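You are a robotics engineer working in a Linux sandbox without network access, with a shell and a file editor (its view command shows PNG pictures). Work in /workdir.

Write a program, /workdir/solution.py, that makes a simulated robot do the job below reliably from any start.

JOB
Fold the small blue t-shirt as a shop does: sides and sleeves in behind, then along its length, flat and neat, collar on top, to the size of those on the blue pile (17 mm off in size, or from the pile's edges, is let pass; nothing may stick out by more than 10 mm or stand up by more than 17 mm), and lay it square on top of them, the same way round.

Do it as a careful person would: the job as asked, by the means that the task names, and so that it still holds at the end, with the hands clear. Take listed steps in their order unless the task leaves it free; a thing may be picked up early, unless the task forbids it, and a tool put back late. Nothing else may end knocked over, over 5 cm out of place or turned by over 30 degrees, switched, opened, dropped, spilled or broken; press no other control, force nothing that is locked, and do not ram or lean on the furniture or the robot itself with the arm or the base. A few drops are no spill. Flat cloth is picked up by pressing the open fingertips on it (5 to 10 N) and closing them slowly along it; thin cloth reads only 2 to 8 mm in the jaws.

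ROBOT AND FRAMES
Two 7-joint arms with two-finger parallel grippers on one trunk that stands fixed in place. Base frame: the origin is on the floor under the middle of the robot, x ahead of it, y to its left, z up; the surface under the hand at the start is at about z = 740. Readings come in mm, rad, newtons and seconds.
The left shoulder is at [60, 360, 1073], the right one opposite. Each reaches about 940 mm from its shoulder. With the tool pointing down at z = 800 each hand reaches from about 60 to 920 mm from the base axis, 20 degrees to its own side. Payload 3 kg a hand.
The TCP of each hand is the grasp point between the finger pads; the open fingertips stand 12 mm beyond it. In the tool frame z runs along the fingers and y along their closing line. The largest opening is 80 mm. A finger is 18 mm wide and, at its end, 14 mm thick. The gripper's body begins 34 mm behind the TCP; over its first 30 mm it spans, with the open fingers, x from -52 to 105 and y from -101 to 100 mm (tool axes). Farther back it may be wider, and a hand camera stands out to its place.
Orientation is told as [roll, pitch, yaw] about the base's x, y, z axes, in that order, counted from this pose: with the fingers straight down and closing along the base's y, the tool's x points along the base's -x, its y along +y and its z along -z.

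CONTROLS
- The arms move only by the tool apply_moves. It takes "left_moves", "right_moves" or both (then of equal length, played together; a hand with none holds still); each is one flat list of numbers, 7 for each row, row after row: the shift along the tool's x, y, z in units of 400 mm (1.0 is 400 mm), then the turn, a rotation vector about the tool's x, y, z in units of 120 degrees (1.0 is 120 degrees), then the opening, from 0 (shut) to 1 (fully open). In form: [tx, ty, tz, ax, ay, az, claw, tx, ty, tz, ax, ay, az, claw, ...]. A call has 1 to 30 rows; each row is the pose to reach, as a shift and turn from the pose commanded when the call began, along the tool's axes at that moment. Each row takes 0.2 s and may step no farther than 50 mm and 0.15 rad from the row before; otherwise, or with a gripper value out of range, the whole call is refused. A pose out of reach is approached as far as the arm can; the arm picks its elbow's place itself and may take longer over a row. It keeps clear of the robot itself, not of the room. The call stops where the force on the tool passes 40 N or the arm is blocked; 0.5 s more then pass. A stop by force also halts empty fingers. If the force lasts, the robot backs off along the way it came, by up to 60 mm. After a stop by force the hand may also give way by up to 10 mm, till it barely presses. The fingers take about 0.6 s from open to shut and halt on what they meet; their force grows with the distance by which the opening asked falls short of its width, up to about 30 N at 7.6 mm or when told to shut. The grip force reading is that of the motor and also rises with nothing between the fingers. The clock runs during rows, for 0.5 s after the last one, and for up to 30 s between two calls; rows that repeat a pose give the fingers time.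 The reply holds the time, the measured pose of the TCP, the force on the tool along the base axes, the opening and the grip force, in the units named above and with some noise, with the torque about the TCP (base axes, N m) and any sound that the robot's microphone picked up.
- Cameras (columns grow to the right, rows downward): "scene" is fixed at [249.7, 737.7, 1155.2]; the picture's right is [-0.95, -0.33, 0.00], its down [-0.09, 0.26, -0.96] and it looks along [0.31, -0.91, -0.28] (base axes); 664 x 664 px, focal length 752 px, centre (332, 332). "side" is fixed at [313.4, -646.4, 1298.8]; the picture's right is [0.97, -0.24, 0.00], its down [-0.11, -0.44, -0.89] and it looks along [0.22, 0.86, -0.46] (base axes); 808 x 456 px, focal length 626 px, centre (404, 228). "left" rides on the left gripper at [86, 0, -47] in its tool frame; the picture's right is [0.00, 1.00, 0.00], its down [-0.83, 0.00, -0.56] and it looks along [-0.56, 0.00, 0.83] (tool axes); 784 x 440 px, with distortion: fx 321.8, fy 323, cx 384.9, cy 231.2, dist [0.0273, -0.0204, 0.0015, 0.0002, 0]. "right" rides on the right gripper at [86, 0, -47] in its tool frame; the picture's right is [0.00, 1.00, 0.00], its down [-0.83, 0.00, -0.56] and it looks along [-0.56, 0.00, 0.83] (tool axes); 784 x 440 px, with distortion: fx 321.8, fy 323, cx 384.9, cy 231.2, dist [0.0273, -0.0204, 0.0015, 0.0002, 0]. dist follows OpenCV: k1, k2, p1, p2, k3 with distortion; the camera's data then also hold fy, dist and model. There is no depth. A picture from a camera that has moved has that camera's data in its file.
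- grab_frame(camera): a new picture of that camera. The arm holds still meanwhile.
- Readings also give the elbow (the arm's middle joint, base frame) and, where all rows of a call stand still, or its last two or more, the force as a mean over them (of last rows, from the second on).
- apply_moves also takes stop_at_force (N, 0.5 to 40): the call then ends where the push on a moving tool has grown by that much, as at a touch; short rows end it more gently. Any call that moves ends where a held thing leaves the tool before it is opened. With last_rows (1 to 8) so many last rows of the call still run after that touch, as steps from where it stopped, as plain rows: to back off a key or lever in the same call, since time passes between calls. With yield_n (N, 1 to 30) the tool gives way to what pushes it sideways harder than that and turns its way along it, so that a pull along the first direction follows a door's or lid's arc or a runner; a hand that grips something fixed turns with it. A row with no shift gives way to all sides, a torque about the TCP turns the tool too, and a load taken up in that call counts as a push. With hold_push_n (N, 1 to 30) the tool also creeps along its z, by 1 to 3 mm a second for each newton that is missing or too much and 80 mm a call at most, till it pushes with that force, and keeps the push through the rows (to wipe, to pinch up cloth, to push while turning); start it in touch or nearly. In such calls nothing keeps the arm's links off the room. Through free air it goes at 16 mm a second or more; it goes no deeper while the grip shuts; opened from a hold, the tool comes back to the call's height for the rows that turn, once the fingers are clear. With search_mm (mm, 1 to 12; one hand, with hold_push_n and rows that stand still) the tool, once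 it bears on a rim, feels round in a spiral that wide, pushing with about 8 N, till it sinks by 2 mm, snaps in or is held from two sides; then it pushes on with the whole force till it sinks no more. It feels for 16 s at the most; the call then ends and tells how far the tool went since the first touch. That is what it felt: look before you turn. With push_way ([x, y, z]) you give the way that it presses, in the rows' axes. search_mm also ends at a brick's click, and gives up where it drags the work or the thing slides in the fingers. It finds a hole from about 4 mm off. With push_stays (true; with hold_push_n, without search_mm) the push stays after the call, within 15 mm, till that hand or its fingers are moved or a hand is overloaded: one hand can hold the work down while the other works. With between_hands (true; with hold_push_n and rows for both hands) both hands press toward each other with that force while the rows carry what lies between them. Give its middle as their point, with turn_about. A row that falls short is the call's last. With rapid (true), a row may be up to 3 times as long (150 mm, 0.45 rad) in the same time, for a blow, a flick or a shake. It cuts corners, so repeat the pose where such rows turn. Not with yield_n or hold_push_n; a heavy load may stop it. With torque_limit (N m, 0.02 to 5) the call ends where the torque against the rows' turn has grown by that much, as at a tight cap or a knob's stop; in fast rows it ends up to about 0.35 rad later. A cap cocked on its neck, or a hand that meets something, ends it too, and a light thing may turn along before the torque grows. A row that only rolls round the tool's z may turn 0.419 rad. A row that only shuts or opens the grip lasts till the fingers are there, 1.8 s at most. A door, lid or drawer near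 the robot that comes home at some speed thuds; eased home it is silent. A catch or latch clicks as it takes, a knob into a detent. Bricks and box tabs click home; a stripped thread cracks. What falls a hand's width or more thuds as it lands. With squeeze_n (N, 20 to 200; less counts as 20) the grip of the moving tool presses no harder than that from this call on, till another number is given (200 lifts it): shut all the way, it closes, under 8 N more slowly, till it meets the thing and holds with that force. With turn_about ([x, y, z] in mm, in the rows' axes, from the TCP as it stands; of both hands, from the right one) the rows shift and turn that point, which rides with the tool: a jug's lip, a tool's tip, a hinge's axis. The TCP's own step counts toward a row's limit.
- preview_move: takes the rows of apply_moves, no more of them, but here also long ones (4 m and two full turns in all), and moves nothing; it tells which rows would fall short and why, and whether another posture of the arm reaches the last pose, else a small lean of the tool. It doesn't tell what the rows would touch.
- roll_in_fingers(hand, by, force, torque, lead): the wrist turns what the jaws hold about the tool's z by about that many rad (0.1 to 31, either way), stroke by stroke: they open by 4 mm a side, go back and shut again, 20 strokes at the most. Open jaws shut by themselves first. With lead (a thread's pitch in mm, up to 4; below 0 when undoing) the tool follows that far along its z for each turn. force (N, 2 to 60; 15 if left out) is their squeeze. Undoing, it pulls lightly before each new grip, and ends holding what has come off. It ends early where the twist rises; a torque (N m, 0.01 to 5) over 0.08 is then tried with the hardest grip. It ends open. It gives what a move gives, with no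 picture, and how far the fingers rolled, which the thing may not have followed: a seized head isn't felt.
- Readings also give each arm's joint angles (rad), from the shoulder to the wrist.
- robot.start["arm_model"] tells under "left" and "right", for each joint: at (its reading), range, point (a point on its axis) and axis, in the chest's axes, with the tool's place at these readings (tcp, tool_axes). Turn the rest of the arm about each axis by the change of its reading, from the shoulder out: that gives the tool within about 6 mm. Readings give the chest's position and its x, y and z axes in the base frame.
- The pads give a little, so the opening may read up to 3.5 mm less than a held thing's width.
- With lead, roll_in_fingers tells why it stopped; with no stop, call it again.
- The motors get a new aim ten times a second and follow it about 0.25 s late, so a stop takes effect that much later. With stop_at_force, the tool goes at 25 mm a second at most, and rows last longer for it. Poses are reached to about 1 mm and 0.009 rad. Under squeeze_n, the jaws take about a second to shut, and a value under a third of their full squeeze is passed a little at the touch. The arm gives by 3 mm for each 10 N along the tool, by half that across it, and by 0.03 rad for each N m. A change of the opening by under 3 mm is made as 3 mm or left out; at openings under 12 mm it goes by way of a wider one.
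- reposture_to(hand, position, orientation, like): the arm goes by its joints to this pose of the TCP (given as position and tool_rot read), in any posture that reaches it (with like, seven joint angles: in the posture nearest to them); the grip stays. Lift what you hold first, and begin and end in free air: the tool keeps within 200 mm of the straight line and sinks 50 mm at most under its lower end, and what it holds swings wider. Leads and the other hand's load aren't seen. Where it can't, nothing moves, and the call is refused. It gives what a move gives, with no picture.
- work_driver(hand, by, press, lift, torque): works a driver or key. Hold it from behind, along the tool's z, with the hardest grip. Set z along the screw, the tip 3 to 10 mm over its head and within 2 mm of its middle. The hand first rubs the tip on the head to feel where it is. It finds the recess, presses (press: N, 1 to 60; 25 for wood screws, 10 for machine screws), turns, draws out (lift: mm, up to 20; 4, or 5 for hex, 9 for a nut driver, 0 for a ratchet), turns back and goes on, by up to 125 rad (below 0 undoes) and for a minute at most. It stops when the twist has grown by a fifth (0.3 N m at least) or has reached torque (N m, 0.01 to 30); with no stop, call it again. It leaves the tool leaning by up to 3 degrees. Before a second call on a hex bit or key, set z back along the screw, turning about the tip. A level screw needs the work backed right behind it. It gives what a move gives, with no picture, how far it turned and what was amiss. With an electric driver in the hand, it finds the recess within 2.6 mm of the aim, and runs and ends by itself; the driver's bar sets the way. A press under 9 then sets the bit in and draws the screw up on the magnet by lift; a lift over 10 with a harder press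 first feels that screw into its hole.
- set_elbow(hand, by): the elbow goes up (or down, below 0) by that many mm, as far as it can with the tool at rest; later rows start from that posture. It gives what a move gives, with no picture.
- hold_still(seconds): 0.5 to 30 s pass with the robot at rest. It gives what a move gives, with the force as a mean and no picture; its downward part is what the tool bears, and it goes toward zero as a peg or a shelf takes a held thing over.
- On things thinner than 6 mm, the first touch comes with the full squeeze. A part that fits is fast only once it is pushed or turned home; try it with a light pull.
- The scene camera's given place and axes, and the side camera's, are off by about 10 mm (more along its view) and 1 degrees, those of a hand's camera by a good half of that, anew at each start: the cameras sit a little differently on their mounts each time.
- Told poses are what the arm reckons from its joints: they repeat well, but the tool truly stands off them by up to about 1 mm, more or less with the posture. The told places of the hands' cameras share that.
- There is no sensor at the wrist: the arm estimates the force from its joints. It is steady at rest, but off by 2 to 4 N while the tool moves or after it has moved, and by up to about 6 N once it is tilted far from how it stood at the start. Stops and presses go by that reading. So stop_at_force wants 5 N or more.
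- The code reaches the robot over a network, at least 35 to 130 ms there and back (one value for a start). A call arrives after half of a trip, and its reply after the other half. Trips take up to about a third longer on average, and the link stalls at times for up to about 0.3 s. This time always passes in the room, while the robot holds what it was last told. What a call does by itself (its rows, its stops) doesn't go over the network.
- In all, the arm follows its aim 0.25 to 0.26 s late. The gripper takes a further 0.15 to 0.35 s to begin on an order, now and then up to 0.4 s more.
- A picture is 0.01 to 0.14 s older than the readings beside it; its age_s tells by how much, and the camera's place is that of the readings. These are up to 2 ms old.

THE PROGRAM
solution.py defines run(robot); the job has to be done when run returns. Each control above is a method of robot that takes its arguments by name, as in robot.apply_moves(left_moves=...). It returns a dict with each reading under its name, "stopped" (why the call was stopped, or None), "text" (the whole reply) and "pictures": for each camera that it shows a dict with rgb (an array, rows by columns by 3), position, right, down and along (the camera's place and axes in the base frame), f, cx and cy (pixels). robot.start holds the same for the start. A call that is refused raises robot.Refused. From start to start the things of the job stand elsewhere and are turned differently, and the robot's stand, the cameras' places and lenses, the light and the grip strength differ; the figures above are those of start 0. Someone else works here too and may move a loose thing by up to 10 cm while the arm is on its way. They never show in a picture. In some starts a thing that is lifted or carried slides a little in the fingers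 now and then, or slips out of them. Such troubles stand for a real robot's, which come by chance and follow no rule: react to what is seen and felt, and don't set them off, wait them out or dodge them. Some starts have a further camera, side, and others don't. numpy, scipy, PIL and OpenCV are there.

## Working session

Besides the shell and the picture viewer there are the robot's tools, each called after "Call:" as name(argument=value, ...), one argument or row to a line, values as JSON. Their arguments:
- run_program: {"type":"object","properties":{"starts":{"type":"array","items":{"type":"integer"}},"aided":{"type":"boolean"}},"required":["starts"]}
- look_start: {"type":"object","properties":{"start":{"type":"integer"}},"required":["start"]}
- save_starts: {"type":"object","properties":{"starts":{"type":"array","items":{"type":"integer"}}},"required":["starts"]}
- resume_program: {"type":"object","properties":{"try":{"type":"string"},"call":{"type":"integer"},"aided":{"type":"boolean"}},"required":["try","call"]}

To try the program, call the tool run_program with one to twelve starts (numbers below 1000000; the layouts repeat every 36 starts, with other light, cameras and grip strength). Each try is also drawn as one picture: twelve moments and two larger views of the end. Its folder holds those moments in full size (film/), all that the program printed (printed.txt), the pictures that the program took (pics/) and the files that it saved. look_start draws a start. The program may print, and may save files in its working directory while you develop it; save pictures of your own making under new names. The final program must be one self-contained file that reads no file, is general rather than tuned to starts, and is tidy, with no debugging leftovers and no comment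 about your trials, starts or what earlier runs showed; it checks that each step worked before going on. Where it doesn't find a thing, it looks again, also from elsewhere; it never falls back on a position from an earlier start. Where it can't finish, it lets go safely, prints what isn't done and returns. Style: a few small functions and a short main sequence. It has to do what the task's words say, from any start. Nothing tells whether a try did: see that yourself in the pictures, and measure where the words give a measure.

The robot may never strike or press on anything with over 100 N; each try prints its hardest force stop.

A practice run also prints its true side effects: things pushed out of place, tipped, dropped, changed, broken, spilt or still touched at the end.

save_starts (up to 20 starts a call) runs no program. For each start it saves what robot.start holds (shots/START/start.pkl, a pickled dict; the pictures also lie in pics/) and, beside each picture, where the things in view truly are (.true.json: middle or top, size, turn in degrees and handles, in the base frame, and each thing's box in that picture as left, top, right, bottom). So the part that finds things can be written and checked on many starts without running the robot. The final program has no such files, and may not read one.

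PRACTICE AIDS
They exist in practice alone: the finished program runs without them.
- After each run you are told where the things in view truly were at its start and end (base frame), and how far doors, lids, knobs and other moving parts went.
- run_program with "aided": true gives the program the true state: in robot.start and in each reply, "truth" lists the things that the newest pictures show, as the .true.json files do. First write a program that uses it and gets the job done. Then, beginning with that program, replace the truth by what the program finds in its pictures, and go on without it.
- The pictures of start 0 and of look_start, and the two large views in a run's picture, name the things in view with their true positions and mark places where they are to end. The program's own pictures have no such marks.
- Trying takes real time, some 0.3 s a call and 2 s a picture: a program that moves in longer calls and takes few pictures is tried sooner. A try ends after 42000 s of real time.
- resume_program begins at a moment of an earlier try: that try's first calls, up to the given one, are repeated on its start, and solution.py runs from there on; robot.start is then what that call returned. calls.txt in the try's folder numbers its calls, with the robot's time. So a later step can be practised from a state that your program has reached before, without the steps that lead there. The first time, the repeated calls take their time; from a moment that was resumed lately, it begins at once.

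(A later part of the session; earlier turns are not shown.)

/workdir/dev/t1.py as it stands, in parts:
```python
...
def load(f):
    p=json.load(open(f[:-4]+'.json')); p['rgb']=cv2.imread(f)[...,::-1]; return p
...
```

View /workdir/dev/m.png

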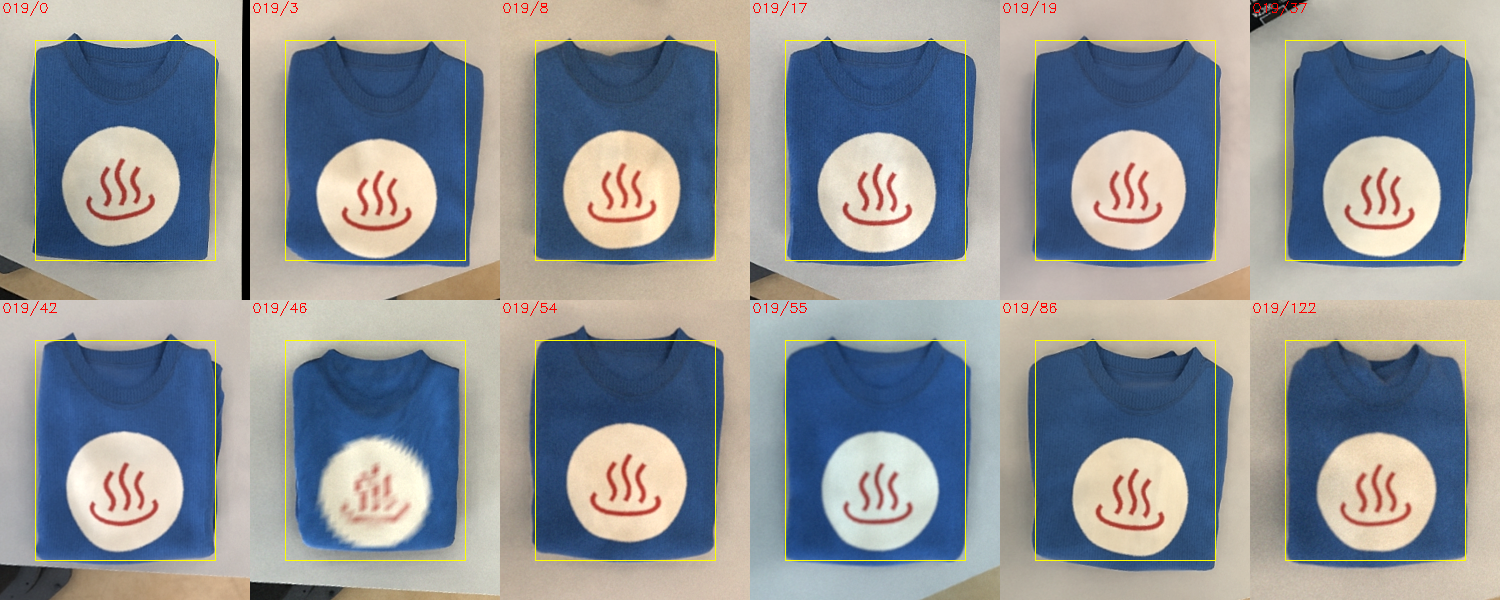

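```bash
cd /workdir/runs; grep -B3 -A2 "SHORT" 019_start17/log.txt | cut -c1-300; echo; grep -B2 -A2 "SHORT" 019_start46/log.txt | cut -c1-330; ls 019_start17 019_start17/film; sed -n '58,72p' 019_start17/calls.txt | tr '\n' ';'; grep -l "leant" */log.txt; grep -h "^pinched" 019*/log.txt | awk 'NR%3==0' | sed -E 's/f=\[[^]]*\]//g' | cut -c10-
```

```text
OWN two hem,sleeve (-274, 11) (-281, -38) (57, 61) (56, -65) box (-278, 80) (-280, -89) (139, -89) (137, 86) top 762.0 mid z 747.0
pinched  t=133 rt=945 | l [501. 120. 759.] f=[ 2. -2.  8.] w=8.4 | r [526.  27. 759.] f=[1. 1. 8.] w=7.3 
far 235
SHORT 6 ['the left forearm leant on something, up to 26 N', 'hardest press of base, trunk or arm so far: 31 N'] [-0.52, -0.27, 0.92, 2.45, 0.94, 0.78, -1.61] [0.47, 0.15, 0.14, 2.09, 0.61, 0.82, -1.59]
over     t=139 rt=1083 | l [ 520. -281. 1023.] f=[ 2. -2. -0.] w=8.1 | r [ 560. -374. 1021.] f=[ 3.  0. -2.] w=7.3 
laid     t=143 rt=1192 | l [ 328. -363.  824.] f=[ 2. -2.  2.] w=8.1 | r [ 367. -458.  824.] f=[2. 2. 2.] w=7.3 

CLOTH two o=[580.  62. 747.] yaw=16.0 r=61.9 whole=True u=[-292 156] v=[-90 87] L [80. 82. 81. 83. 83. 84. 85.] R [-87. -87. -86. -89. -90. -90. -86.]
OWN two hem,sleeve (-278, 5) (-282, -22) (54, 50) (60, -69) box (-280, 79) (-281, -89) (134, -85) (134, 85) top 762.0 mid z 747.0
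SHORT 14 ['stops so far: 1', 'stopped in row 3 (left hand): the arm was blocked (arm near the other arm); the commanded pose is now the measured one'] [0.02, 0.54, 0.52, 2.42, 0.38, 0.01, -1.23] [0.4, 0.61, 0.23, 2.09, 0.55, 0.4, -1.77]
pinched  t=121 rt=792 | l [504.  83. 760.] f=[0. 1. 0.] w=36.2 | r [531.  -5. 759.] f=[-1. -0.  3.] w=34.0 stopped in row 4 (left hand): the arm was blocked (forearm on the other arm); the commanded pose is now the measured one
far 235
019_start17:
calls.txt
film
film.png
h2.pkl
log.txt
pics
printed.txt
solution.py

019_start17/film:
00_0s.png
01_10s.png
02_27s.png
03_40s.png
04_53s.png
05_76s.png
06_89s.png
07_109s.png
08_125s.png
09_139s.png
10_169s.png
11_189s.png
58 98.9 s apply_moves;59 100.7 s apply_moves;60 103.3 s apply_moves;61 105.9 s apply_moves;62 107.2 s apply_moves;63 109.1 s apply_moves;64 110.5 s apply_moves;65 113.5 s apply_moves;66 116.9 s apply_moves;67 117.0 s grab_frame;68 121.4 s apply_moves;69 122.6 s apply_moves;70 124.6 s apply_moves;71 132.6 s apply_moves;72 135.2 s apply_moves;019_start17/log.txt
t=129 rt=946 | l [526.  70. 759.]  w=9.0 | r [553. -16. 758.]  w=8.4 
t=133 rt=960 | l [562. -15. 759.]  w=6.7 | r [ 566. -105.  758.]  w=7.8 
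t=133 rt=945 | l [501. 120. 759.]  w=8.4 | r [526.  27. 759.]  w=7.3 
t=129 rt=831 | l [528.  38. 759.]  w=7.6 | r [535. -52. 759.]  w=7.6 
t=126 rt=930 | l [517. 105. 759.]  w=7.6 | r [514.  16. 758.]  w=7.9 
t=130 rt=961 | l [521. 213. 759.]  w=7.7 | r [516. 130. 759.]  w=7.2 
t=130 rt=879 | l [500.  35. 759.]  w=7.0 | r [502. -47. 759.]  w=7.8 
t=121 rt=792 | l [504.  83. 760.]  w=36.2 | r [531.  -5. 759.]  w=34.0 stopped in row 4 (left hand): the arm was blocked (forearm on the other arm); the commanded pose is now the measured one
t=126 rt=903 | l [534.  99. 758.]  w=7.4 | r [550.  12. 759.]  w=7.6 
t=129 rt=924 | l [535.  34. 758.]  w=9.0 | r [543. -51. 759.]  w=8.6 
t=132 rt=920 | l [509. 121. 758.]  w=8.0 | r [508.  27. 758.]  w=7.8 
t=132 rt=951 | l [564. -16. 759.]  w=8.4 | r [ 568. -105.  758.]  w=6.8 
```

```bash
cd /workdir/dev; cat > fk.py <<'EOF'
import pickle, numpy as np
from scipy.spatial.transform import Rotation as R
S = pickle.load(open('/workdir/shots/0/start.pkl','rb')); M = S['arm_model']; CH = np.array([0,0,1073.])
def fk(hand, q):
    m = M[hand]; J = m['joints']; Rm, t = np.eye(3), np.zeros(3); pts, axs = [], []
    for j, a in zip(J, q):
        p, ax = Rm @ np.array(j['point']) + t, Rm @ np.array(j['axis']); pts.append(p + CH); axs.append(ax)
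        r = R.from_rotvec(ax * (a - j['at'])).as_matrix(); Rm, t = r @ Rm, r @ (t - p) + p
    return np.array(pts), np.array(axs), Rm @ np.array(m['tcp']) + t + CH, Rm @ np.array(m['tool_axes']).T
if __name__ == "__main__":
    np.set_printoptions(precision=2, suppress=True, linewidth=200)
    print([j['range'] for j in M['left']['joints']])
    for h, q in (("left",[0.02,0.54,0.52,2.42,0.38,0.01,-1.23]),("right",[0.4,0.61,0.23,2.09,0.55,0.4,-1.77])):
        p, a, t, r = fk(h, q); print(h, p[3:].round(), a[3:], t.round())
EOF
python3 fk.py; python3 -c "
import cv2,numpy as np,glob
a=[cv2.imread(f) for f in sorted(glob.glob('../runs/019_start46/film/*'))]; print([f.split('/')[-1] for f in sorted(glob.glob('../runs/019_start46/film/*'))], a[0].shape)
b=[cv2.imread(f) for f in sorted(glob.glob('../runs/019_start17/film/*'))]
cv2.imwrite('m.png',np.hstack([a[8],b[8]]))"
```

```text
['00_0s.png', '01_14s.png', '02_27s.png', '03_48s.png', '04_61s.png', '05_76s.png', '06_89s.png', '07_100s.png', '08_116s.png', '09_134s.png', '10_151s.png', '11_171s.png'] (400, 640, 3)Traceback (most recent call last):
  File "/workdir/dev/fk.py", line 12, in <module>
    print([j['range'] for j in M['left']['joints']])
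                               ~~~~~~~~~^^^^^^^^^^
KeyError: 'joints'
```

View /workdir/dev/m.png

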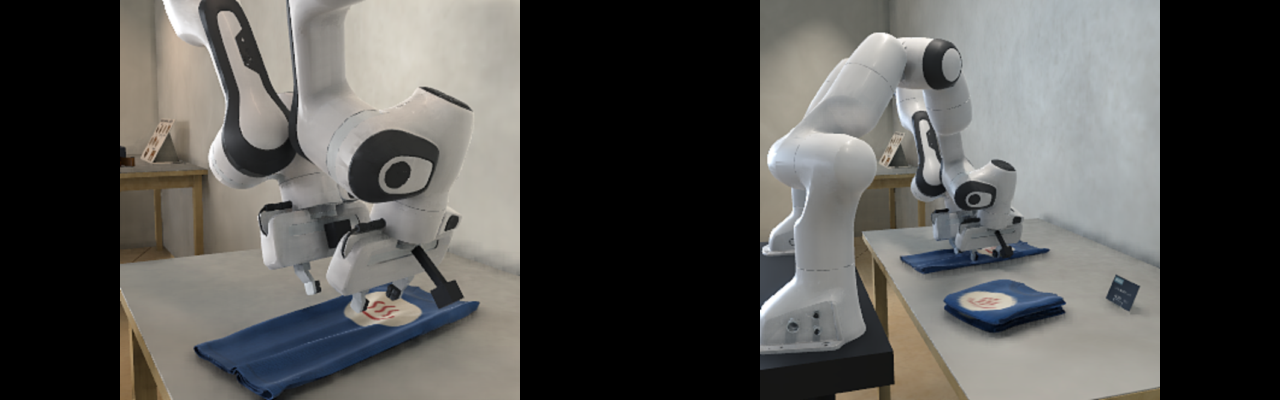

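```bash
cd /workdir/dev; cat core.py; echo ------; cat par.py
```

```text
import cv2
import numpy as np
from scipy import ndimage
from scipy.optimize import least_squares
from scipy.spatial.transform import Rotation

HANDS = ("left", "right")
SIDE = {"left": 1, "right": -1}
UP = np.array([0.0, 0.0, 1.0])
TOOL_DOWN = np.diag([-1.0, 1.0, -1.0])
FINGER_ROW = 305
SHOULDER = {h: np.array([60.0, 360.0 * SIDE[h], 1073.0]) for h in HANDS}
CAMERA_AT = np.array([86.0, 0.0, -47.0])
CAMERA_AXES = np.array([[0, 1, 0], [-0.828, 0, -0.561], [-0.561, 0, 0.828]]).T
TIP = 12.0
NEAREST, FARTHEST = 215.0, 708.0
REST_POSTURE = [0.0, 0.1, 0.0, 2.05, 0.0, 0.95, 0.0]


class Trouble(Exception):
    """A step did not work."""


def tool_axes(yaw=0.0, pitch=0.0, roll=0.0):
    return Rotation.from_euler("xyz", [roll, pitch, yaw], degrees=True).as_matrix() @ TOOL_DOWN


def heading(yaw):
    return np.array([np.cos(np.radians(yaw)), np.sin(np.radians(yaw)), 0.0])


class Arms:
    def __init__(self, robot):
        self.robot, self.state = robot, robot.start
        self.gap = {h: (min(self.width(h), 80.0) if self.width(h) > 15 else 0.0) for h in HANDS}

    def position(self, hand):
        return np.array(self.state[hand + "_position"], float)

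    def axes(self, hand):
        return tool_axes(*np.degrees(self.state[hand + "_tool_rot"])[::-1])

    def width(self, hand):
        return self.state[hand + "_gripper_width"]

    def rows(self, hand, poses):
        p0, r0 = self.position(hand), self.axes(hand)
        return [float(value) for p, r, gap in poses for value in (
            *(r0.T @ (p - p0) / 400), *(Rotation.from_matrix(r0.T @ r).as_rotvec(degrees=True) / 120), np.clip(gap / 80, 0, 1))]

    def move(self, *stations, step=45.0, turn=0.14, grip_step=80.0, rest=0, **options):
        now = {h: (self.position(h), self.axes(h), self.gap[h]) for h in stations[0]}
        paths = {h: [] for h in now}
        for station in stations:
            goal = {h: [old if new is None else new for new, old in zip(station[h], now[h])] for h in now}
            shift = {h: goal[h][0] - now[h][0] for h in now}
            spin = {h: Rotation.from_matrix(now[h][1].T @ goal[h][1]).as_rotvec() for h in now}
            count = int(np.ceil(max(max(1, np.linalg.norm(shift[h]) / step, np.linalg.norm(spin[h]) / turn,
                                        abs(goal[h][2] - now[h][2]) / grip_step) for h in now)))
            for h, (p, r, gap) in now.items():
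                paths[h] += [(p + s * shift[h], r @ Rotation.from_rotvec(s * spin[h]).as_matrix(),
                              gap + s * (goal[h][2] - gap)) for s in np.arange(1, count + 1) / count]
            now = goal
        paths = {h: path + path[-1:] * rest for h, path in paths.items()}
        for first in range(0, len(paths[next(iter(now))]), 30):
            part = {h: path[first:first + 30] for h, path in paths.items()}
            self.state = self.robot.apply_moves(**{h + "_moves": self.rows(h, part[h]) for h in part}, **options)
            self.gap.update({h: part[h][-1][2] for h in part})
            short = max(np.linalg.norm(self.position(h) - part[h][-1][0]) for h in part)
            if short > 6 and "hold_push_n" not in options:
                log("SHORT %.0f" % short, [l.replace("hand out of reach, approached as far as the arm can", "") for l in self.state["text"].split("\n") if not l.startswith(("left_", "right_", "t:", "chest", "left joints", "right joints"))],
                    np.round(self.state["left_joint angles"], 2).tolist(), np.round(self.state["right_joint angles"], 2).tolist())
            if self.state["stopped"] or (short > 6 and "hold_push_n" not in options):
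                return self.state["stopped"] or "out of reach"
        return None

    def park(self, *hands):
        """Takes the hands up and aside, and sets a wound-up arm right again."""
        poses = {h: (np.array([600.0, 470.0 * SIDE[h], 1030.0]), tool_axes(), 80.0) for h in hands}
        self.move(poses)
        for hand, (position, _, _) in poses.items():
            joints = self.state[hand + "_joint angles"]
            if abs(joints[0]) + abs(joints[2]) > 1.6 or np.linalg.norm(self.position(hand) - position) > 10:
                log("REPOSTURE", hand, joints)
                self.state = self.robot.reposture_to(hand=hand, position=position.tolist(), orientation=[0, 0, 0], like=REST_POSTURE)


class Shot:
    """A picture of a hand camera, with the pose from which it was taken."""

    def __init__(self, picture, error=np.zeros(6)):
        self.rgb = picture["rgb"]
        self.told = np.array(picture["position"]), np.array([picture[k] for k in ("right", "down", "along")]).T
        self.lens = np.array([[picture["f"], 0, picture["cx"]], [0, picture.get("fy", picture["f"]), picture["cy"]], [0, 0, 1]])
        self.dist = np.array(picture.get("dist", np.zeros(5)), float)
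        self.correct(error)
        red, _, blue = cv2.split(cv2.GaussianBlur(self.rgb.astype(np.float32), (0, 0), 0.8))
        self.blue = (blue - red) / (blue + red + 20) > 0.16

    def correct(self, error):
        position, axes = self.told
        self.position = position + axes @ error[:3]
        self.axes = axes @ Rotation.from_rotvec(error[3:], degrees=True).as_matrix()

    def on_plane(self, pixels, z):
        flat = cv2.undistortPoints(np.asarray(pixels, float).reshape(-1, 1, 2), self.lens, self.dist)[:, 0]
        rays = np.c_[flat, np.ones(len(flat))] @ self.axes.T
        return self.position + rays * ((z - self.position[2]) / np.minimum(rays[:, 2], -1e-3))[:, None]

    def pixels(self, points):
        local = (np.reshape(points, (-1, 3)) - self.position) @ self.axes
        ahead = np.hypot(local[:, 0], local[:, 1]) < 1.5 * local[:, 2]
        local[~ahead] = 0, 0, 1
        pixels = cv2.projectPoints(local, np.zeros(3), np.zeros(3), self.lens, self.dist)[0][:, 0]
        pixels[~ahead] = -1
        return pixels

    def shirts(self):
        """Outline of each blue patch that holds a print, and of that print, in pixels."""
        solid = np.zeros(self.blue.shape, np.uint8)
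        cv2.drawContours(solid, contours(self.blue), -1, 1, cv2.FILLED)
        cores, count = ndimage.label(ndimage.distance_transform_edt(solid) > 9)
        nearest = cores[tuple(ndimage.distance_transform_edt(cores == 0, return_distances=False, return_indices=True))]
        found = []
        for index in range(1, count + 1):
            line = max(contours(self.blue & (nearest == index)), key=cv2.contourArea)
            patch, hull = np.zeros_like(solid), np.zeros_like(solid)
            cv2.fillPoly(patch, [line], 1)
            cv2.fillPoly(hull, [cv2.convexHull(line)], 1)
            pale = ndimage.binary_opening(hull & ~self.blue, iterations=3)
            depth = ndimage.distance_transform_edt(pale)
            if depth.max() > 15:
                parts = ndimage.label(pale)[0]
                disc = parts == parts.flat[depth.argmax()]
                found.append((contours(patch | disc)[0][:, 0], contours(ndimage.binary_dilation(disc))[0][:, 0]))
        return found


def contours(mask):
    return cv2.findContours(mask.astype(np.uint8), cv2.RETR_EXTERNAL, cv2.CHAIN_APPROX_NONE)[0]


def centre_and_area(points):
    mean = points.mean(0)
    m = cv2.moments((points - mean)[:, :2].astype(np.float32))
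    return mean + np.array([m["m10"], m["m01"], 0]) / m["m00"], m["m00"]


class Cloth:
    """A shirt seen from above: u runs from its print toward its collar, v to its left."""

    def __init__(self, shot, outline, disc, z, yaw=None):
        self.shot, self.outline = shot, shot.on_plane(outline, z)
        self.origin, disc_area = centre_and_area(shot.on_plane(disc, z))
        middle, self.area = centre_and_area(self.outline)
        self.radius = np.sqrt(disc_area / np.pi)
        self.whole = outline.min() > 0 and outline[:, 0].max() < shot.blue.shape[1] - 1 and outline[:, 1].max() < FINGER_ROW
        toward = (self.origin - middle) * (1 if self.area > 5 * disc_area else -1)
        self.yaw = np.degrees(np.arctan2(toward[1], toward[0])) if yaw is None else yaw
        chords = np.roll(self.outline, len(outline) // 25, axis=0) - self.outline
        slopes = np.degrees(np.arctan2(chords[:, 1], chords[:, 0]))
        for window in (45 if yaw is None else 15, 12, 5, 3):
            off = (slopes - self.yaw + 45) % 90 - 45
            self.yaw += np.median(off[abs(off) <= max(window, abs(off).min())])
        self.along, self.across = heading(self.yaw), heading(self.yaw + 90)
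        self.u, self.v = ((self.outline - self.origin) @ axis for axis in (self.along, self.across))

    def point(self, u, v):
        return self.origin + u * self.along + v * self.across

    def side(self, sign, u, span=15):
        """v of the left (1) or right (-1) edge near u."""
        return np.median(self.v[(abs(self.u - u) < span) & (sign * self.v > 0)])

    def end(self, sign, v, span=10):
        """u of the collar (1) or lower (-1) edge near v."""
        return np.median(self.u[(abs(self.v - v) < span) & (sign * self.u > 0)])


def stretch(hand, position, axes):
    """Distance from shoulder to wrist that a pose needs."""
    flange = position - 207 * axes[:, 2] - SHOULDER[hand]
    lengthwise = flange @ axes[:, 2]
    return np.hypot(lengthwise, np.linalg.norm(flange - lengthwise * axes[:, 2]) - 88)


def viewpoint(target, yaw, pitch, distance, right=0.0, down=-0.2):
    """Pose of the tool from which its camera has the target at that distance and bearing."""
    axes = tool_axes(yaw, pitch)
    ray = axes @ CAMERA_AXES @ np.array([right, down, 1.0])
    return target - distance * ray / np.linalg.norm(ray) - axes @ CAMERA_AT, axes


def reachable_view(hand, target, yaw, pitch, distance, right=0.0, down=-0.2):
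    """That viewpoint, or the most like it that the arm reaches; None if there is none."""
    for change in sorted(range(-32, 20, 4), key=abs):
        pose = viewpoint(target, yaw, pitch + change, distance, right, down)
        if NEAREST + 60 < stretch(hand, *pose) < FARTHEST - 20:
            return pose
    return None


def other(hand):
    return "left" if hand == "right" else "right"


class Eyes:
    def __init__(self, arms):
        self.arms = arms
        self.error = {h: np.zeros(6) for h in HANDS}

    def shoot(self, hand):
        return Shot(self.arms.robot.grab_frame(camera=hand)["pictures"][hand], self.error[hand])

    def look(self, hand, pose):
        self.arms.move({hand: (*pose, 80.0)}, rest=2)
        return self.shoot(hand)

    def calibrate(self, hand, spot):
        """Finds how the camera sits on its mount from views of the print; gives the print's place."""
        toward = spot - SHOULDER[hand]
        bearing, inward = np.degrees(np.arctan2(toward[1], toward[0])), -SIDE[hand]
        seen = []
        for yaw, pitch, distance, right, down in CALIBRATION_VIEWS:
            pose = reachable_view(hand, spot, bearing + inward * yaw, pitch, distance, inward * right, down)
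            if pose is not None:
                shot = self.look(hand, pose)
                seen += [(shot, disc) for _, disc in shot.shirts() if disc[:, 1].max() < FINGER_ROW
                         and np.linalg.norm(shot.on_plane(disc, spot[2]).mean(0) - spot) < 60]

        def misfit(x):
            terms = [x[:3] / 8, x[3:6] / 0.7, [(x[8] - spot[2]) / 20]]
            for shot, disc in seen:
                shot.correct(x[:6])
                centre, area = centre_and_area(shot.on_plane(disc, x[8]))
                radius = np.sqrt(area / np.pi) - 1.2 * np.linalg.norm(shot.position - centre) / shot.lens[0, 0]
                terms += [(centre - x[6:9])[:2] / 0.5, [(radius - x[9]) / 0.25]]
            return np.concatenate(terms)

        def slopes(x):
            return np.array([(misfit(x + step) - misfit(x - step)) / 0.04 for step in 0.02 * np.eye(10)]).T

        fit = least_squares(misfit, np.r_[np.zeros(6), spot, 60.0], slopes, loss="soft_l1", f_scale=2.0)
        self.error[hand] = fit.x[:6]
        log("calib", hand, len(seen), fit.x.round(2).tolist(), np.sqrt(np.mean(fit.fun[7:] ** 2)).round(2), abs(fit.fun[7:]).max().round(2))
        return fit.x[6:9]


CALIBRATION_VIEWS = [(-30, 22, 430, 0, -0.2), (-30, 22, 320, 0.7, -0.2), (-70, 22, 300, -0.6, -0.2), (-70, 34, 230, 0, -0.2),
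                     (0, -5, 240, 0, -0.1), (0, 30, 210, 0, -0.25), (70, 10, 260, 0.4, -0.15), (70, 24, 380, 0, -0.2)]
------

BASE = {"v1": 88.5, "v2": 83.5, "top": (168, 172), "in": (155, 155), "drag": (5, 15), "drift": (0, 1), "taut": 8, "taper": 2, "gaps": [48, 45, 42, 38, 32, 22, 0],
        "len": 225, "v": 45, "hang": 41, "spread": 2, "tilt_hi": 28, "gaps2": [58, 55, 51, 46, 38, 26, 0], "far": 235, "over": 4, "dip": 14, "sag": 5, "end": 26, "endz": 30, "drop": 6,
        "carry": 35, "open": 36, "sweep": 15, "pat": 0, "wait": 2, "late": 0, "swing": None}
```

```bash
cd /workdir/dev; cat acts4.py; echo ------; cat e17.py; echo -----; cat dbg.py
```

```text
def view(eyes, spot, yaw, distance, crosswise=False, hand=None, pitch=18, known=True):
    """The shirts that a hand camera sees from above a spot, the nearest first."""
    hand = hand or ("left" if spot[1] > 20 else "right")
    prior = yaw if known else None
    yaw -= 90 * SIDE[hand] * crosswise
    eyes.arms.park(other(hand))
    shot = eyes.look(hand, reachable_view(hand, spot, yaw, pitch, distance, 0, -0.25) or viewpoint(spot, yaw, 0, distance))
    return sorted((Cloth(shot, o, d, spot[2], prior) for o, d in shot.shirts()), key=lambda c: np.linalg.norm(c.origin - spot))


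def box(c):
    u0, u1 = c.end(-1, 0, 50), c.u.max()
    us = (u0 + u1) / 2 + np.array([-60, -30, 0, 30, 60])
    v0, v1 = np.mean([c.side(-1, u) for u in us]), np.mean([c.side(1, u) for u in us])
    return u0, u1, v0, v1


def find_pile(eyes, spot, yaw):
    a = view(eyes, spot, yaw, 340, True, "right", 48, False)[0]
    b = view(eyes, a.outline.mean(0), a.yaw, 340, True, "right")[0]
    slope_a, slope_b = ((c.origin - c.shot.position)[:2] / (c.origin - c.shot.position)[2] for c in (a, b))
    z = spot[2] - (a.origin - b.origin)[:2] @ (slope_a - slope_b) / np.sum((slope_a - slope_b) ** 2)
    c = min((Cloth(b.shot, o, d, z - 4, b.yaw) for o, d in b.shot.shirts()), key=lambda c: np.linalg.norm(c.origin - b.origin))
    u0, u1, v0, v1 = box(c)
    log("PILE z %.1f" % z, c.point((u0 + u1) / 2, (v0 + v1) / 2), "%.1f x %.1f yaw %.1f r %.1f" % (v1 - v0, u1 - u0, c.yaw, c.radius))
    return c


def at_tips(point, axes, gap=None):
    """The pose that has the fingertips at the point."""
    return point - TIP * axes[:, 2], axes, gap


def pinch(arms, grips, gaps, drift=np.zeros(3), push=7):
    """Presses the open fingertips on the cloth and closes them along it; gives where they are then."""
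    def above(height): return {h: at_tips(p + (height + 9 * abs(r[2, 0])) * UP, r, gaps[0]) for h, (p, r) in grips.items()}
    arms.move(above(120), above(40))
    arms.move(above(3), step=15)
    arms.move({h: (None, None, None) for h in grips}, rest=6, hold_push_n=push)
    start = {h: arms.position(h) for h in grips}
    arms.move(*[{h: (start[h] + drift * (gaps[0] - gap) / 2, None, gap) for h in grips} for gap in gaps[1:]], hold_push_n=push)
    show(arms, "pinched")
    return {h: arms.position(h) + TIP * arms.axes(h)[:, 2] for h in grips}


def fold_side(arms, c, sign, v, P, k):
    out = sign * c.across
    gaps, top, inward, drag = P["gaps"], P["top"][k], P["in"][k], P["drag"][k]
    collar, hem = c.point(c.end(1, v + sign * gaps[0] / 2) - 14, v), c.point(c.end(-1, v) + 18, v - sign * P["taper"])
    def need(far, tilt):
        return max(stretch(far, *at_tips(collar + o * out + z * UP, tool_axes(c.yaw, -tilt))[:2]) for o, z in ((45, 0), (-inward, top)))
    options = [(far, tilt) for tilt in (0, 10, 20) for far in sorted(HANDS, key=lambda h: need(h, tilt))]
    far, tilt = min(options, key=lambda o: max(need(*o), FARTHEST))
    log("far", far, tilt, need(far, tilt).round())
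    grips = {far: (collar, tool_axes(c.yaw, -tilt)), other(far): (hem, tool_axes(c.yaw))}
    held = pinch(arms, grips, gaps, -out * P["drift"][k])
    pull = {far: P["taut"] / 2 * c.along, other(far): -P["taut"] / 2 * c.along}
    def at(o, z, gap=None): return {h: at_tips(p + o * out + z * UP + pull[h], grips[h][1], gap) for h, p in held.items()}
    arms.move(at(-15, 55), at(-0.45 * inward, 0.85 * top), at(-inward, top), step=30, rest=1)
    arms.move(at(drag - 10, 14), at(drag, 5), step=25)
    arms.move(at(drag, 5, 30))
    arms.move(at(drag + 25, 15), at(drag + 35, 65), step=15)
    arms.move(at(drag + 20, 190))


def carried(yaw, hand, tilt, roll):
    return Rotation.from_rotvec(-roll * heading(yaw + 90), degrees=True).as_matrix() @ tool_axes(yaw - SIDE[hand] * 90, -tilt)


def both_hands(point, yaw, half, tilt, max_roll, gap=None):
    """Poses that hold a fold with its middle at the point; the hands lean as far as their reach needs."""
    leans = [(t, 0) for t in np.arange(tilt, 38, 2)] + [(max(tilt, 38), r) for r in range(0, max_roll + 1, 4)] + [(t, max_roll) for t in range(40, 51, 2)]
    def pose(hand, t, r): return at_tips(point + SIDE[hand] * half * heading(yaw + 90), carried(yaw, hand, t, r), gap)
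    tilt, roll = min(leans, key=lambda lean: max(stretch("left", *pose("left", *lean)[:2]), FARTHEST))
    back = max(range(0, -31, -3), key=lambda r: min(stretch("right", *pose("right", tilt, r)[:2]), NEAREST))
    return {"left": pose("left", tilt, roll), "right": pose("right", tilt, back or roll / 3)}


def lay_path(edge, yaw, length, P):
    """Stations that let a hanging shirt down on the pile and draw it out to the near edge."""
    along, far = heading(yaw), P["far"]
    def at(u, z, half, tilt, roll): return both_hands(edge + u * along + z * UP, yaw, half, tilt, roll)
    while far > 140 and stretch("left", *at(far, length, P["hang"], P["tilt_hi"], 64)["left"][:2]) > FARTHEST + 4:
        far -= 4
    end, z, top = P["end"], P["endz"], 442 - length - P["dip"]
    def on(s): return far + s * (end - far), top + s * (z - top) - P["sag"] * np.sin(np.pi * s)
    return [at(far, length + P["over"], P["hang"], P["tilt_hi"], 64), at(*on(0), P["hang"], P["tilt_hi"], 64), at(*on(0.25), P["hang"], P["tilt_hi"], 56), at(*on(0.5), P["hang"] if P["late"] else P["v"], P["tilt_hi"] if P["late"] else 20, 40),
            at(*on(0.9), P["v"] + P["spread"], 20, 0), at(*on(1), P["v"] + P["spread"], 20, 0)], far


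def let_go(arms, edge, yaw, P):
    def at(u, z, gap=None): return both_hands(edge + (P["end"] + u) * heading(yaw) + (P["endz"] + z) * UP, yaw, P["v"] + P["spread"], 20, 0, gap)
    arms.move(at(0, -P["drop"]), at(0, -P["drop"], 14), at(-P["open"] / 2 + 7, -P["drop"], P["open"]), rest=1)
    show(arms, "open")
    arms.move(at(-P["open"] / 2 + 7 - P["sweep"], 8), at(-P["open"] / 2 - P["sweep"], 45), step=15)
    arms.move(at(80, 150))


def fold_onto(arms, c, pile, P):
    length = P["len"]
    u = c.u.max() - length
    mid = c.point(u, (c.side(1, u, 40) + c.side(-1, u, 40)) / 2)
    held = pinch(arms, {h: (mid + SIDE[h] * P["v"] * c.across + 2 * UP, carried(c.yaw, h, 20, 0)) for h in HANDS}, P["gaps2"])
    u0, u1, v0, v1 = box(pile)
    edge = pile.point(u0, (v0 + v1) / 2) + 8 * UP
    path, far = lay_path(edge, pile.yaw, length, P); log("far", far)
    arms.move(both_hands(mid + 100 * UP, c.yaw, P["v"], 20, 0), both_hands(np.r_[mid[:2], edge[2] + length + P["over"]], c.yaw, P["hang"], P["tilt_hi"], 0), step=30)
    if P["swing"]:
        def shifted(du, dz): return {h: (p + du * heading(pile.yaw) + dz * UP, r, g) for h, (p, r, g) in path[0].items()}
        arms.move(shifted(*P["swing"][0]), step=P["carry"], turn=0.14, rest=5); show(arms, "over")
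        arms.move(*[shifted(*x) for x in P["swing"][1:]], step=140, rapid=True); show(arms, "swung"); snap(arms, "scene")
        arms.move(*path[2:], step=20, turn=0.1); show(arms, "laid")
    else:
        arms.move(path[0], step=P["carry"], turn=0.14, rest=P["wait"]); show(arms, "over"); snap(arms, "scene")
        arms.move(*path[1:], step=20, turn=0.1); show(arms, "laid")
    let_go(arms, edge, pile.yaw, P)


def patting(hand, point, yaw, gap=0.0, tilt=10):
    """Axes of a hand that presses at the point, leaning no more than its reach needs."""
    leans = sorted(range(-30, 46, 5), key=abs)
    def miss(roll):
        reach = [stretch(hand, *at_tips(point + z * UP, carried(yaw, hand, tilt, roll))[:2]) for z in (0, 30)]
        return max(max(reach) - FARTHEST + 5, NEAREST + 10 - min(reach), 0)
    return carried(yaw, hand, tilt, min(leans, key=miss))


def pat(arms, points, yaw, lift=28, tilt=10):
    """Presses the shut fingertips down on each point in turn; points is a list of {hand: point}."""
    stations = []
    for spots in points:
        axes = {h: patting(h, p, yaw, tilt=tilt) for h, p in spots.items()}
        stations += [{h: at_tips(p + (z + 10 * np.hypot(*axes[h][:2, 2])) * UP, axes[h], 0.0) for h, p in spots.items()} for z in (lift, 0, 0, lift)]
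    def higher(station): return {h: (p + 70 * UP, r, g) for h, (p, r, g) in station.items()}
    arms.move(higher(stations[0]), stations[0])
    stop = arms.move(*stations[1:], higher(stations[-1]), step=50)
    show(arms, "patted %s" % stop)
------

VARY = [dict(v=45, hang=45), dict(v=41, hang=39), dict(v=45, hang=45, swing=[(-120, 10), (-70, 10), (-20, 10), (0, -10), (0, -45)]),
        dict(v=45, hang=45, swing=[(-130, 15), (-90, 15), (-10, 10), (0, -45)])]

def run(robot):
    a = Arms(robot); e = Eyes(a)
    V = VARY[start_number() // 36]; P = {**BASE, **V}; log("layout", V)
    found = sorted(view(e, np.array([525, -110, 744.]), 0, 650, known=False), key=lambda c: -c.area)
    spot = e.calibrate("right", found[0].origin)
    pile = find_pile(e, found[1].origin * [1, 1, 0] + 778 * UP, found[1].yaw)
    a.park("right")
    e.calibrate("left", spot)
    z = spot[2]
    c = view(e, np.r_[found[0].point(-70, 0)[:2], z], found[0].yaw, 620)[0]; tell(c, "flat")
    fold_side(a, c, 1, P["v1"], P, 0)
    c = view(e, c.point(-70, -10), c.yaw, 560)[0]; tell(c, "one"); own(a, c, "one")
    fold_side(a, c, -1, -P["v2"], P, 1)
    c = view(e, c.point(-60, 0) + 4 * UP, c.yaw, 380, True)[0]; tell(c, "two"); own(a, c, "two")
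    fold_onto(a, c, pile, P)
    m = pile_frame(a, pile, "start")
    view(e, m + 20 * UP, pile.yaw, 330, True, "right"); pile_frame(a, pile, "laid")
    ring = [(-92, v) for v in (72, 36, 0, -36, -72)] + [(u, -70) for u in (-55, -18, 18, 52, 84)] + [(45, -30), (5, -30), (-20, 0), (25, 0), (5, 30), (45, 30)] + [(u, 70) for u in (84, 52, 18, -18, -55)]
    pat(a, [{"right": m + u * pile.along + v * pile.across + (22 if -30 < u < 70 else 19) * UP} for u, v in ring], pile.yaw, lift=34, tilt=0)
    stereo(e, "right", m + 25 * UP, pile.yaw, "h2"); pile_frame(a, pile, "patted")
-----

import time
T0 = time.time()
np.set_printoptions(precision=0, suppress=True, linewidth=200)
def log(*a):
    with open("log.txt", "a") as f: print(*a, file=f)
def show(a, tag=""):
    s = a.state
    log("%-8s t=%.0f rt=%.0f" % (tag, s["t"], time.time() - T0), *["| %s %s f=%s w=%.1f" % (h[0], a.position(h), np.array(s[h + "_wrist_force"]), a.width(h)) for h in HANDS], s["stopped"] or "")
def snap(a, *cams):
    for c in cams:
        try: a.robot.grab_frame(camera=c)
        except a.robot.Refused: pass
def truth(a, tag=""):
    for t in a.state.get("truth") or []:
        if t["name"].startswith("small"): log("   TRUTH", tag, {k: v for k, v in t.items() if k not in ("name", "box")})
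def tell(c, tag):
    us = np.linspace(c.u.min() + 25, c.u.max() - 45, 7)
    log("CLOTH", tag, "o=%s yaw=%.1f r=%.1f whole=%s u=[%.0f %.0f] v=[%.0f %.0f]" % (c.origin, c.yaw, c.radius, c.whole, c.u.min(), c.u.max(), c.v.min(), c.v.max()),
          "L", np.array([c.side(1, u) for u in us]), "R", np.array([c.side(-1, u) for u in us]))
def ortho(c, name, ur=(-310, 180), vr=(-130, 130), res=0.8):
    U, V = np.meshgrid(np.arange(ur[1], ur[0], -res), np.arange(vr[1], vr[0], -res), indexing="ij")
    pts = c.origin + U.reshape(-1, 1) * c.along + V.reshape(-1, 1) * c.across
    m = c.shot.pixels(pts).reshape(*U.shape, 2).astype(np.float32)
    im = cv2.remap(c.shot.rgb[:, :, ::-1].copy(), m[..., 0], m[..., 1], cv2.INTER_CUBIC)
    im = np.clip(im * 190. / np.percentile(im, 90), 0, 255).astype(np.uint8)
    cv2.imwrite(name + ".png", im)
def sideview(a, p, yaw, name, dist=230, pitch=-30, hand="right"):
    pose = viewpoint(p, yaw, pitch, dist, 0, -0.1)
    a.move({hand: (pose[0] + 120 * UP, pose[1], 80)}, {hand: (*pose, 80)}, rest=1)
    im = a.robot.grab_frame(camera=hand)["pictures"][hand]["rgb"][60:320, 130:640, ::-1]
    cv2.imwrite(name + ".png", np.clip(im * 190. / np.percentile(im, 90), 0, 255).astype(np.uint8))
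    a.move({hand: (a.position(hand) + 120 * UP, None, None)})
PILES = {0: (422, -412), 1: (473, -349), 2: (478, -381), 3: (412, -348), 4: (496, -422), 5: (454, -376), 6: (372, -414), 7: (390, -429), 8: (472, -475), 9: (494, -484), 10: (407, -341),
         11: (427, -350), 12: (473, -371), 13: (385, -404), 14: (497, -461), 15: (483, -387), 16: (491, -398), 17: (424, -377), 18: (458, -326), 19: (424, -451)}
def layout(p):
    u0, u1, v0, v1 = box(p)
    m = p.point((u0 + u1) / 2, (v0 + v1) / 2)
    return min(PILES, key=lambda k: np.linalg.norm(m[:2] - PILES[k]))
SHIRTS = {0: (561.0, 7.0), 1: (524.0, 143.0), 2: (537.0, -17.0), 3: (521.0, 35.0), 4: (560.0, 6.0), 5: (540.0, 3.0), 6: (515.0, -31.0), 7: (539.0, 54.0), 8: (525.0, 53.0), 9: (593.0, -65.0), 10: (538.0, 20.0), 11: (546.0, 100.0), 12: (519.0, 111.0), 13: (550.0, 53.0), 14: (577.0, -82.0), 15: (511.0, -26.0), 16: (490.0, -21.0), 17: (537.0, 48.0), 18: (556.0, 42.0), 19: (555.0, -31.0)}
def which(robot):
    t = [x for x in robot.start["truth"] if x["name"].startswith("small")][0]
    return min(SHIRTS, key=lambda k: np.linalg.norm(np.array(t["centre"][:2]) - SHIRTS[k]))
def own(a, c, tag):
    for t in a.state.get("truth") or []:
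        if t["name"].startswith("small"):
            uv = lambda p: [(int(round((q - c.origin) @ c.along)), int(round((q - c.origin) @ c.across))) for q in np.array(p)]
            log("OWN", tag, "hem,sleeve", *uv(t["own_corners"]), "box", *uv(t["corners"]), "top", t["top_z"], "mid z", t["centre"][2])
def project(shot, pts):
    l = (pts - shot.position) @ shot.axes
    x, y = l[..., 0] / l[..., 2], l[..., 1] / l[..., 2]
    k1, k2, p1, p2, k3 = shot.dist; r = x * x + y * y; g = 1 + r * (k1 + r * (k2 + r * k3))
    return ((x * g + 2 * p1 * x * y + p2 * (r + 2 * x * x)) * shot.lens[0, 0] + shot.lens[0, 2]).astype(np.float32), ((y * g + p1 * (r + 2 * y * y) + 2 * p2 * x * y) * shot.lens[1, 1] + shot.lens[1, 2]).astype(np.float32)
def stereo(e, hand, spot, yaw, name, dist=300):
    import pickle
    p, r = reachable_view(hand, spot, yaw - 90 * SIDE[hand], 22, dist, 0, -0.18) or viewpoint(spot, yaw - 90 * SIDE[hand], 0, dist)
    shots = [e.look(hand, (p + du * heading(yaw) + dv * heading(yaw + 90), r)) for du, dv in ((-60, 0), (0, 40), (0, 0), (0, -40), (60, 0))]
    pickle.dump((spot, yaw, [dict(rgb=s.rgb, position=s.position, axes=s.axes, lens=s.lens, dist=s.dist) for s in shots]), open(name + ".pkl", "wb"))
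    return shots

def start_number():
    import os
    return int(os.getcwd().split("start")[-1])
def pile_frame(a, pile, tag):
    u0, u1, v0, v1 = box(pile)
    m = pile.point((u0 + u1) / 2, (v0 + v1) / 2)
    uv = lambda p: ["%d,%d" % (round((q - m) @ pile.along), round((q - m) @ pile.across)) for q in np.array(p)]
    T = a.state.get("truth") or []
    top = [(uv([t["centre"]])[0], round(t["yaw"] + 90 - pile.yaw)) for t in T if t["name"].startswith("folded") and t["centre"][2] > 760]
    for t in T:
        if t["name"].startswith("small") and tag != "start":
            log("ONPILE", tag, "own", *uv(t["own_corners"]), "box", *uv(t["corners"]), "neck", *uv([t["neck"]]), "top", t["top_z"] - 782, "mid", t["centre"][2] - 782, "pile", *[x for y in top for x in y])
    return m
```

```bash
cd /workdir; python3 -c "
import pickle,pprint
d=pickle.load(open('shots/0/start.pkl','rb'))
print(d.keys())
pprint.pprint(d['arm_model'],width=160)
"; cat dev/fk.py; ls runs | tail -30
```

```text
dict_keys(['stopped', 'text', 't', 'left_position', 'left_tool_rot', 'left_wrist_force', 'left_wrist_torque', 'left_gripper_width', 'left_gripper_force', 'left_joint angles', 'left_elbow', 'right_position', 'right_tool_rot', 'right_wrist_force', 'right_wrist_torque', 'right_gripper_width', 'right_gripper_force', 'right_joint angles', 'right_elbow', 'chest position', 'chest axes', 'pictures', 'arm_model'])
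{'left': {'at': [0.10175, 0.1124, 0.04119, 2.04204, -0.00559, 0.98733, 0.14539],
          'axis': [[0.0, 0.0, -1.0],
                   [0.1016, 0.9948, 0.0],
                   [-0.1116, 0.0114, -0.9937],
                   [0.1422, 0.9898, -0.0046],
                   [-0.8257, 0.1212, 0.551],
                   [0.1452, 0.9894, 0.0001],
                   [0.0, -0.0001, 1.0]],
          'point': [[60.0, 360.0, 0.0],
                    [60.0, 360.0, 0.0],
                    [95.3, 356.4, 314.0],
                    [176.4, 344.7, 304.8],
                    [538.5, 292.0, 162.0],
                    [538.5, 292.0, 162.0],
                    [625.6, 279.3, 55.0]],
          'range': [[-2.86234, 2.86234],
                    [-1.72788, 1.72788],
                    [-2.86234, 2.86234],
                    [0.10472, 3.03687],
                    [-2.86234, 2.86234],
                    [-0.57596, 3.12414],
                    [-3.64774, 2.07694]],
          'slides': [False, False, False, False, False, False, False],
          'tcp': [625.6, 279.3, -45.0],
          'tool_axes': [[-1.0, 0.0003, 0.0], [0.0003, 1.0, 0.0001], [0.0, 0.0001, -1.0]]},
 'right': {'at': [0.12584, 0.13509, 0.09058, 2.082, -0.01518, 0.92537, 0.22515],
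           'axis': [[0.0, 0.0, 1.0],
                    [-0.1255, 0.9921, 0.0],
                    [0.1337, 0.0169, 0.9909],
                    [-0.214, 0.9768, 0.0122],
                    [0.7785, 0.178, -0.6019],
                    [-0.2229, 0.9748, 0.0001],
                    [-0.0003, 0.0, -1.0]],
           'point': [[60.0, -360.0, 0.0],
                     [60.0, -360.0, 0.0],
                     [102.2, -354.7, 313.1],
                     [182.1, -337.0, 302.1],
                     [529.7, -258.8, 136.8],
                     [529.7, -258.8, 136.8],
                     [615.4, -239.2, 29.8]],
           'range': [[-2.86234, 2.86234],
                     [-1.72788, 1.72788],
                     [-2.86234, 2.86234],
                     [0.10472, 3.03687],
                     [-2.86234, 2.86234],
                     [-0.57596, 3.12414],
                     [-3.64774, 2.07694]],
           'slides': [False, False, False, False, False, False, False],
           'tcp': [615.4, -239.2, -70.2],
           'tool_axes': [[-1.0, 0.0003, 0.0003], [0.0003, 1.0, 0.0], [-0.0003, 0.0, -1.0]]}}
import pickle, numpy as np
from scipy.spatial.transform import Rotation as R
S = pickle.load(open('/workdir/shots/0/start.pkl','rb')); M = S['arm_model']; CH = np.array([0,0,1073.])
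def fk(hand, q):
    m = M[hand]; J = m['joints']; Rm, t = np.eye(3), np.zeros(3); pts, axs = [], []
    for j, a in zip(J, q):
        p, ax = Rm @ np.array(j['point']) + t, Rm @ np.array(j['axis']); pts.append(p + CH); axs.append(ax)
        r = R.from_rotvec(ax * (a - j['at'])).as_matrix(); Rm, t = r @ Rm, r @ (t - p) + p
    return np.array(pts), np.array(axs), Rm @ np.array(m['tcp']) + t + CH, Rm @ np.array(m['tool_axes']).T
if __name__ == "__main__":
    np.set_printoptions(precision=2, suppress=True, linewidth=200)
    print([j['range'] for j in M['left']['joints']])
    for h, q in (("left",[0.02,0.54,0.52,2.42,0.38,0.01,-1.23]),("right",[0.4,0.61,0.23,2.09,0.55,0.4,-1.77])):
        p, a, t, r = fk(h, q); print(h, p[3:].round(), a[3:], t.round())
017_start299
017_start335
017_start371
017_start407
017_start47
017_start83
018_start1
018_start14
018_start16
018_start18
018_start36
018_start39
018_start45
018_start49
018_start53
018_start55
018_start6
018_start8
019_start0
019_start122
019_start17
019_start19
019_start3
019_start37
019_start42
019_start46
019_start54
019_start55
019_start8
019_start86
```

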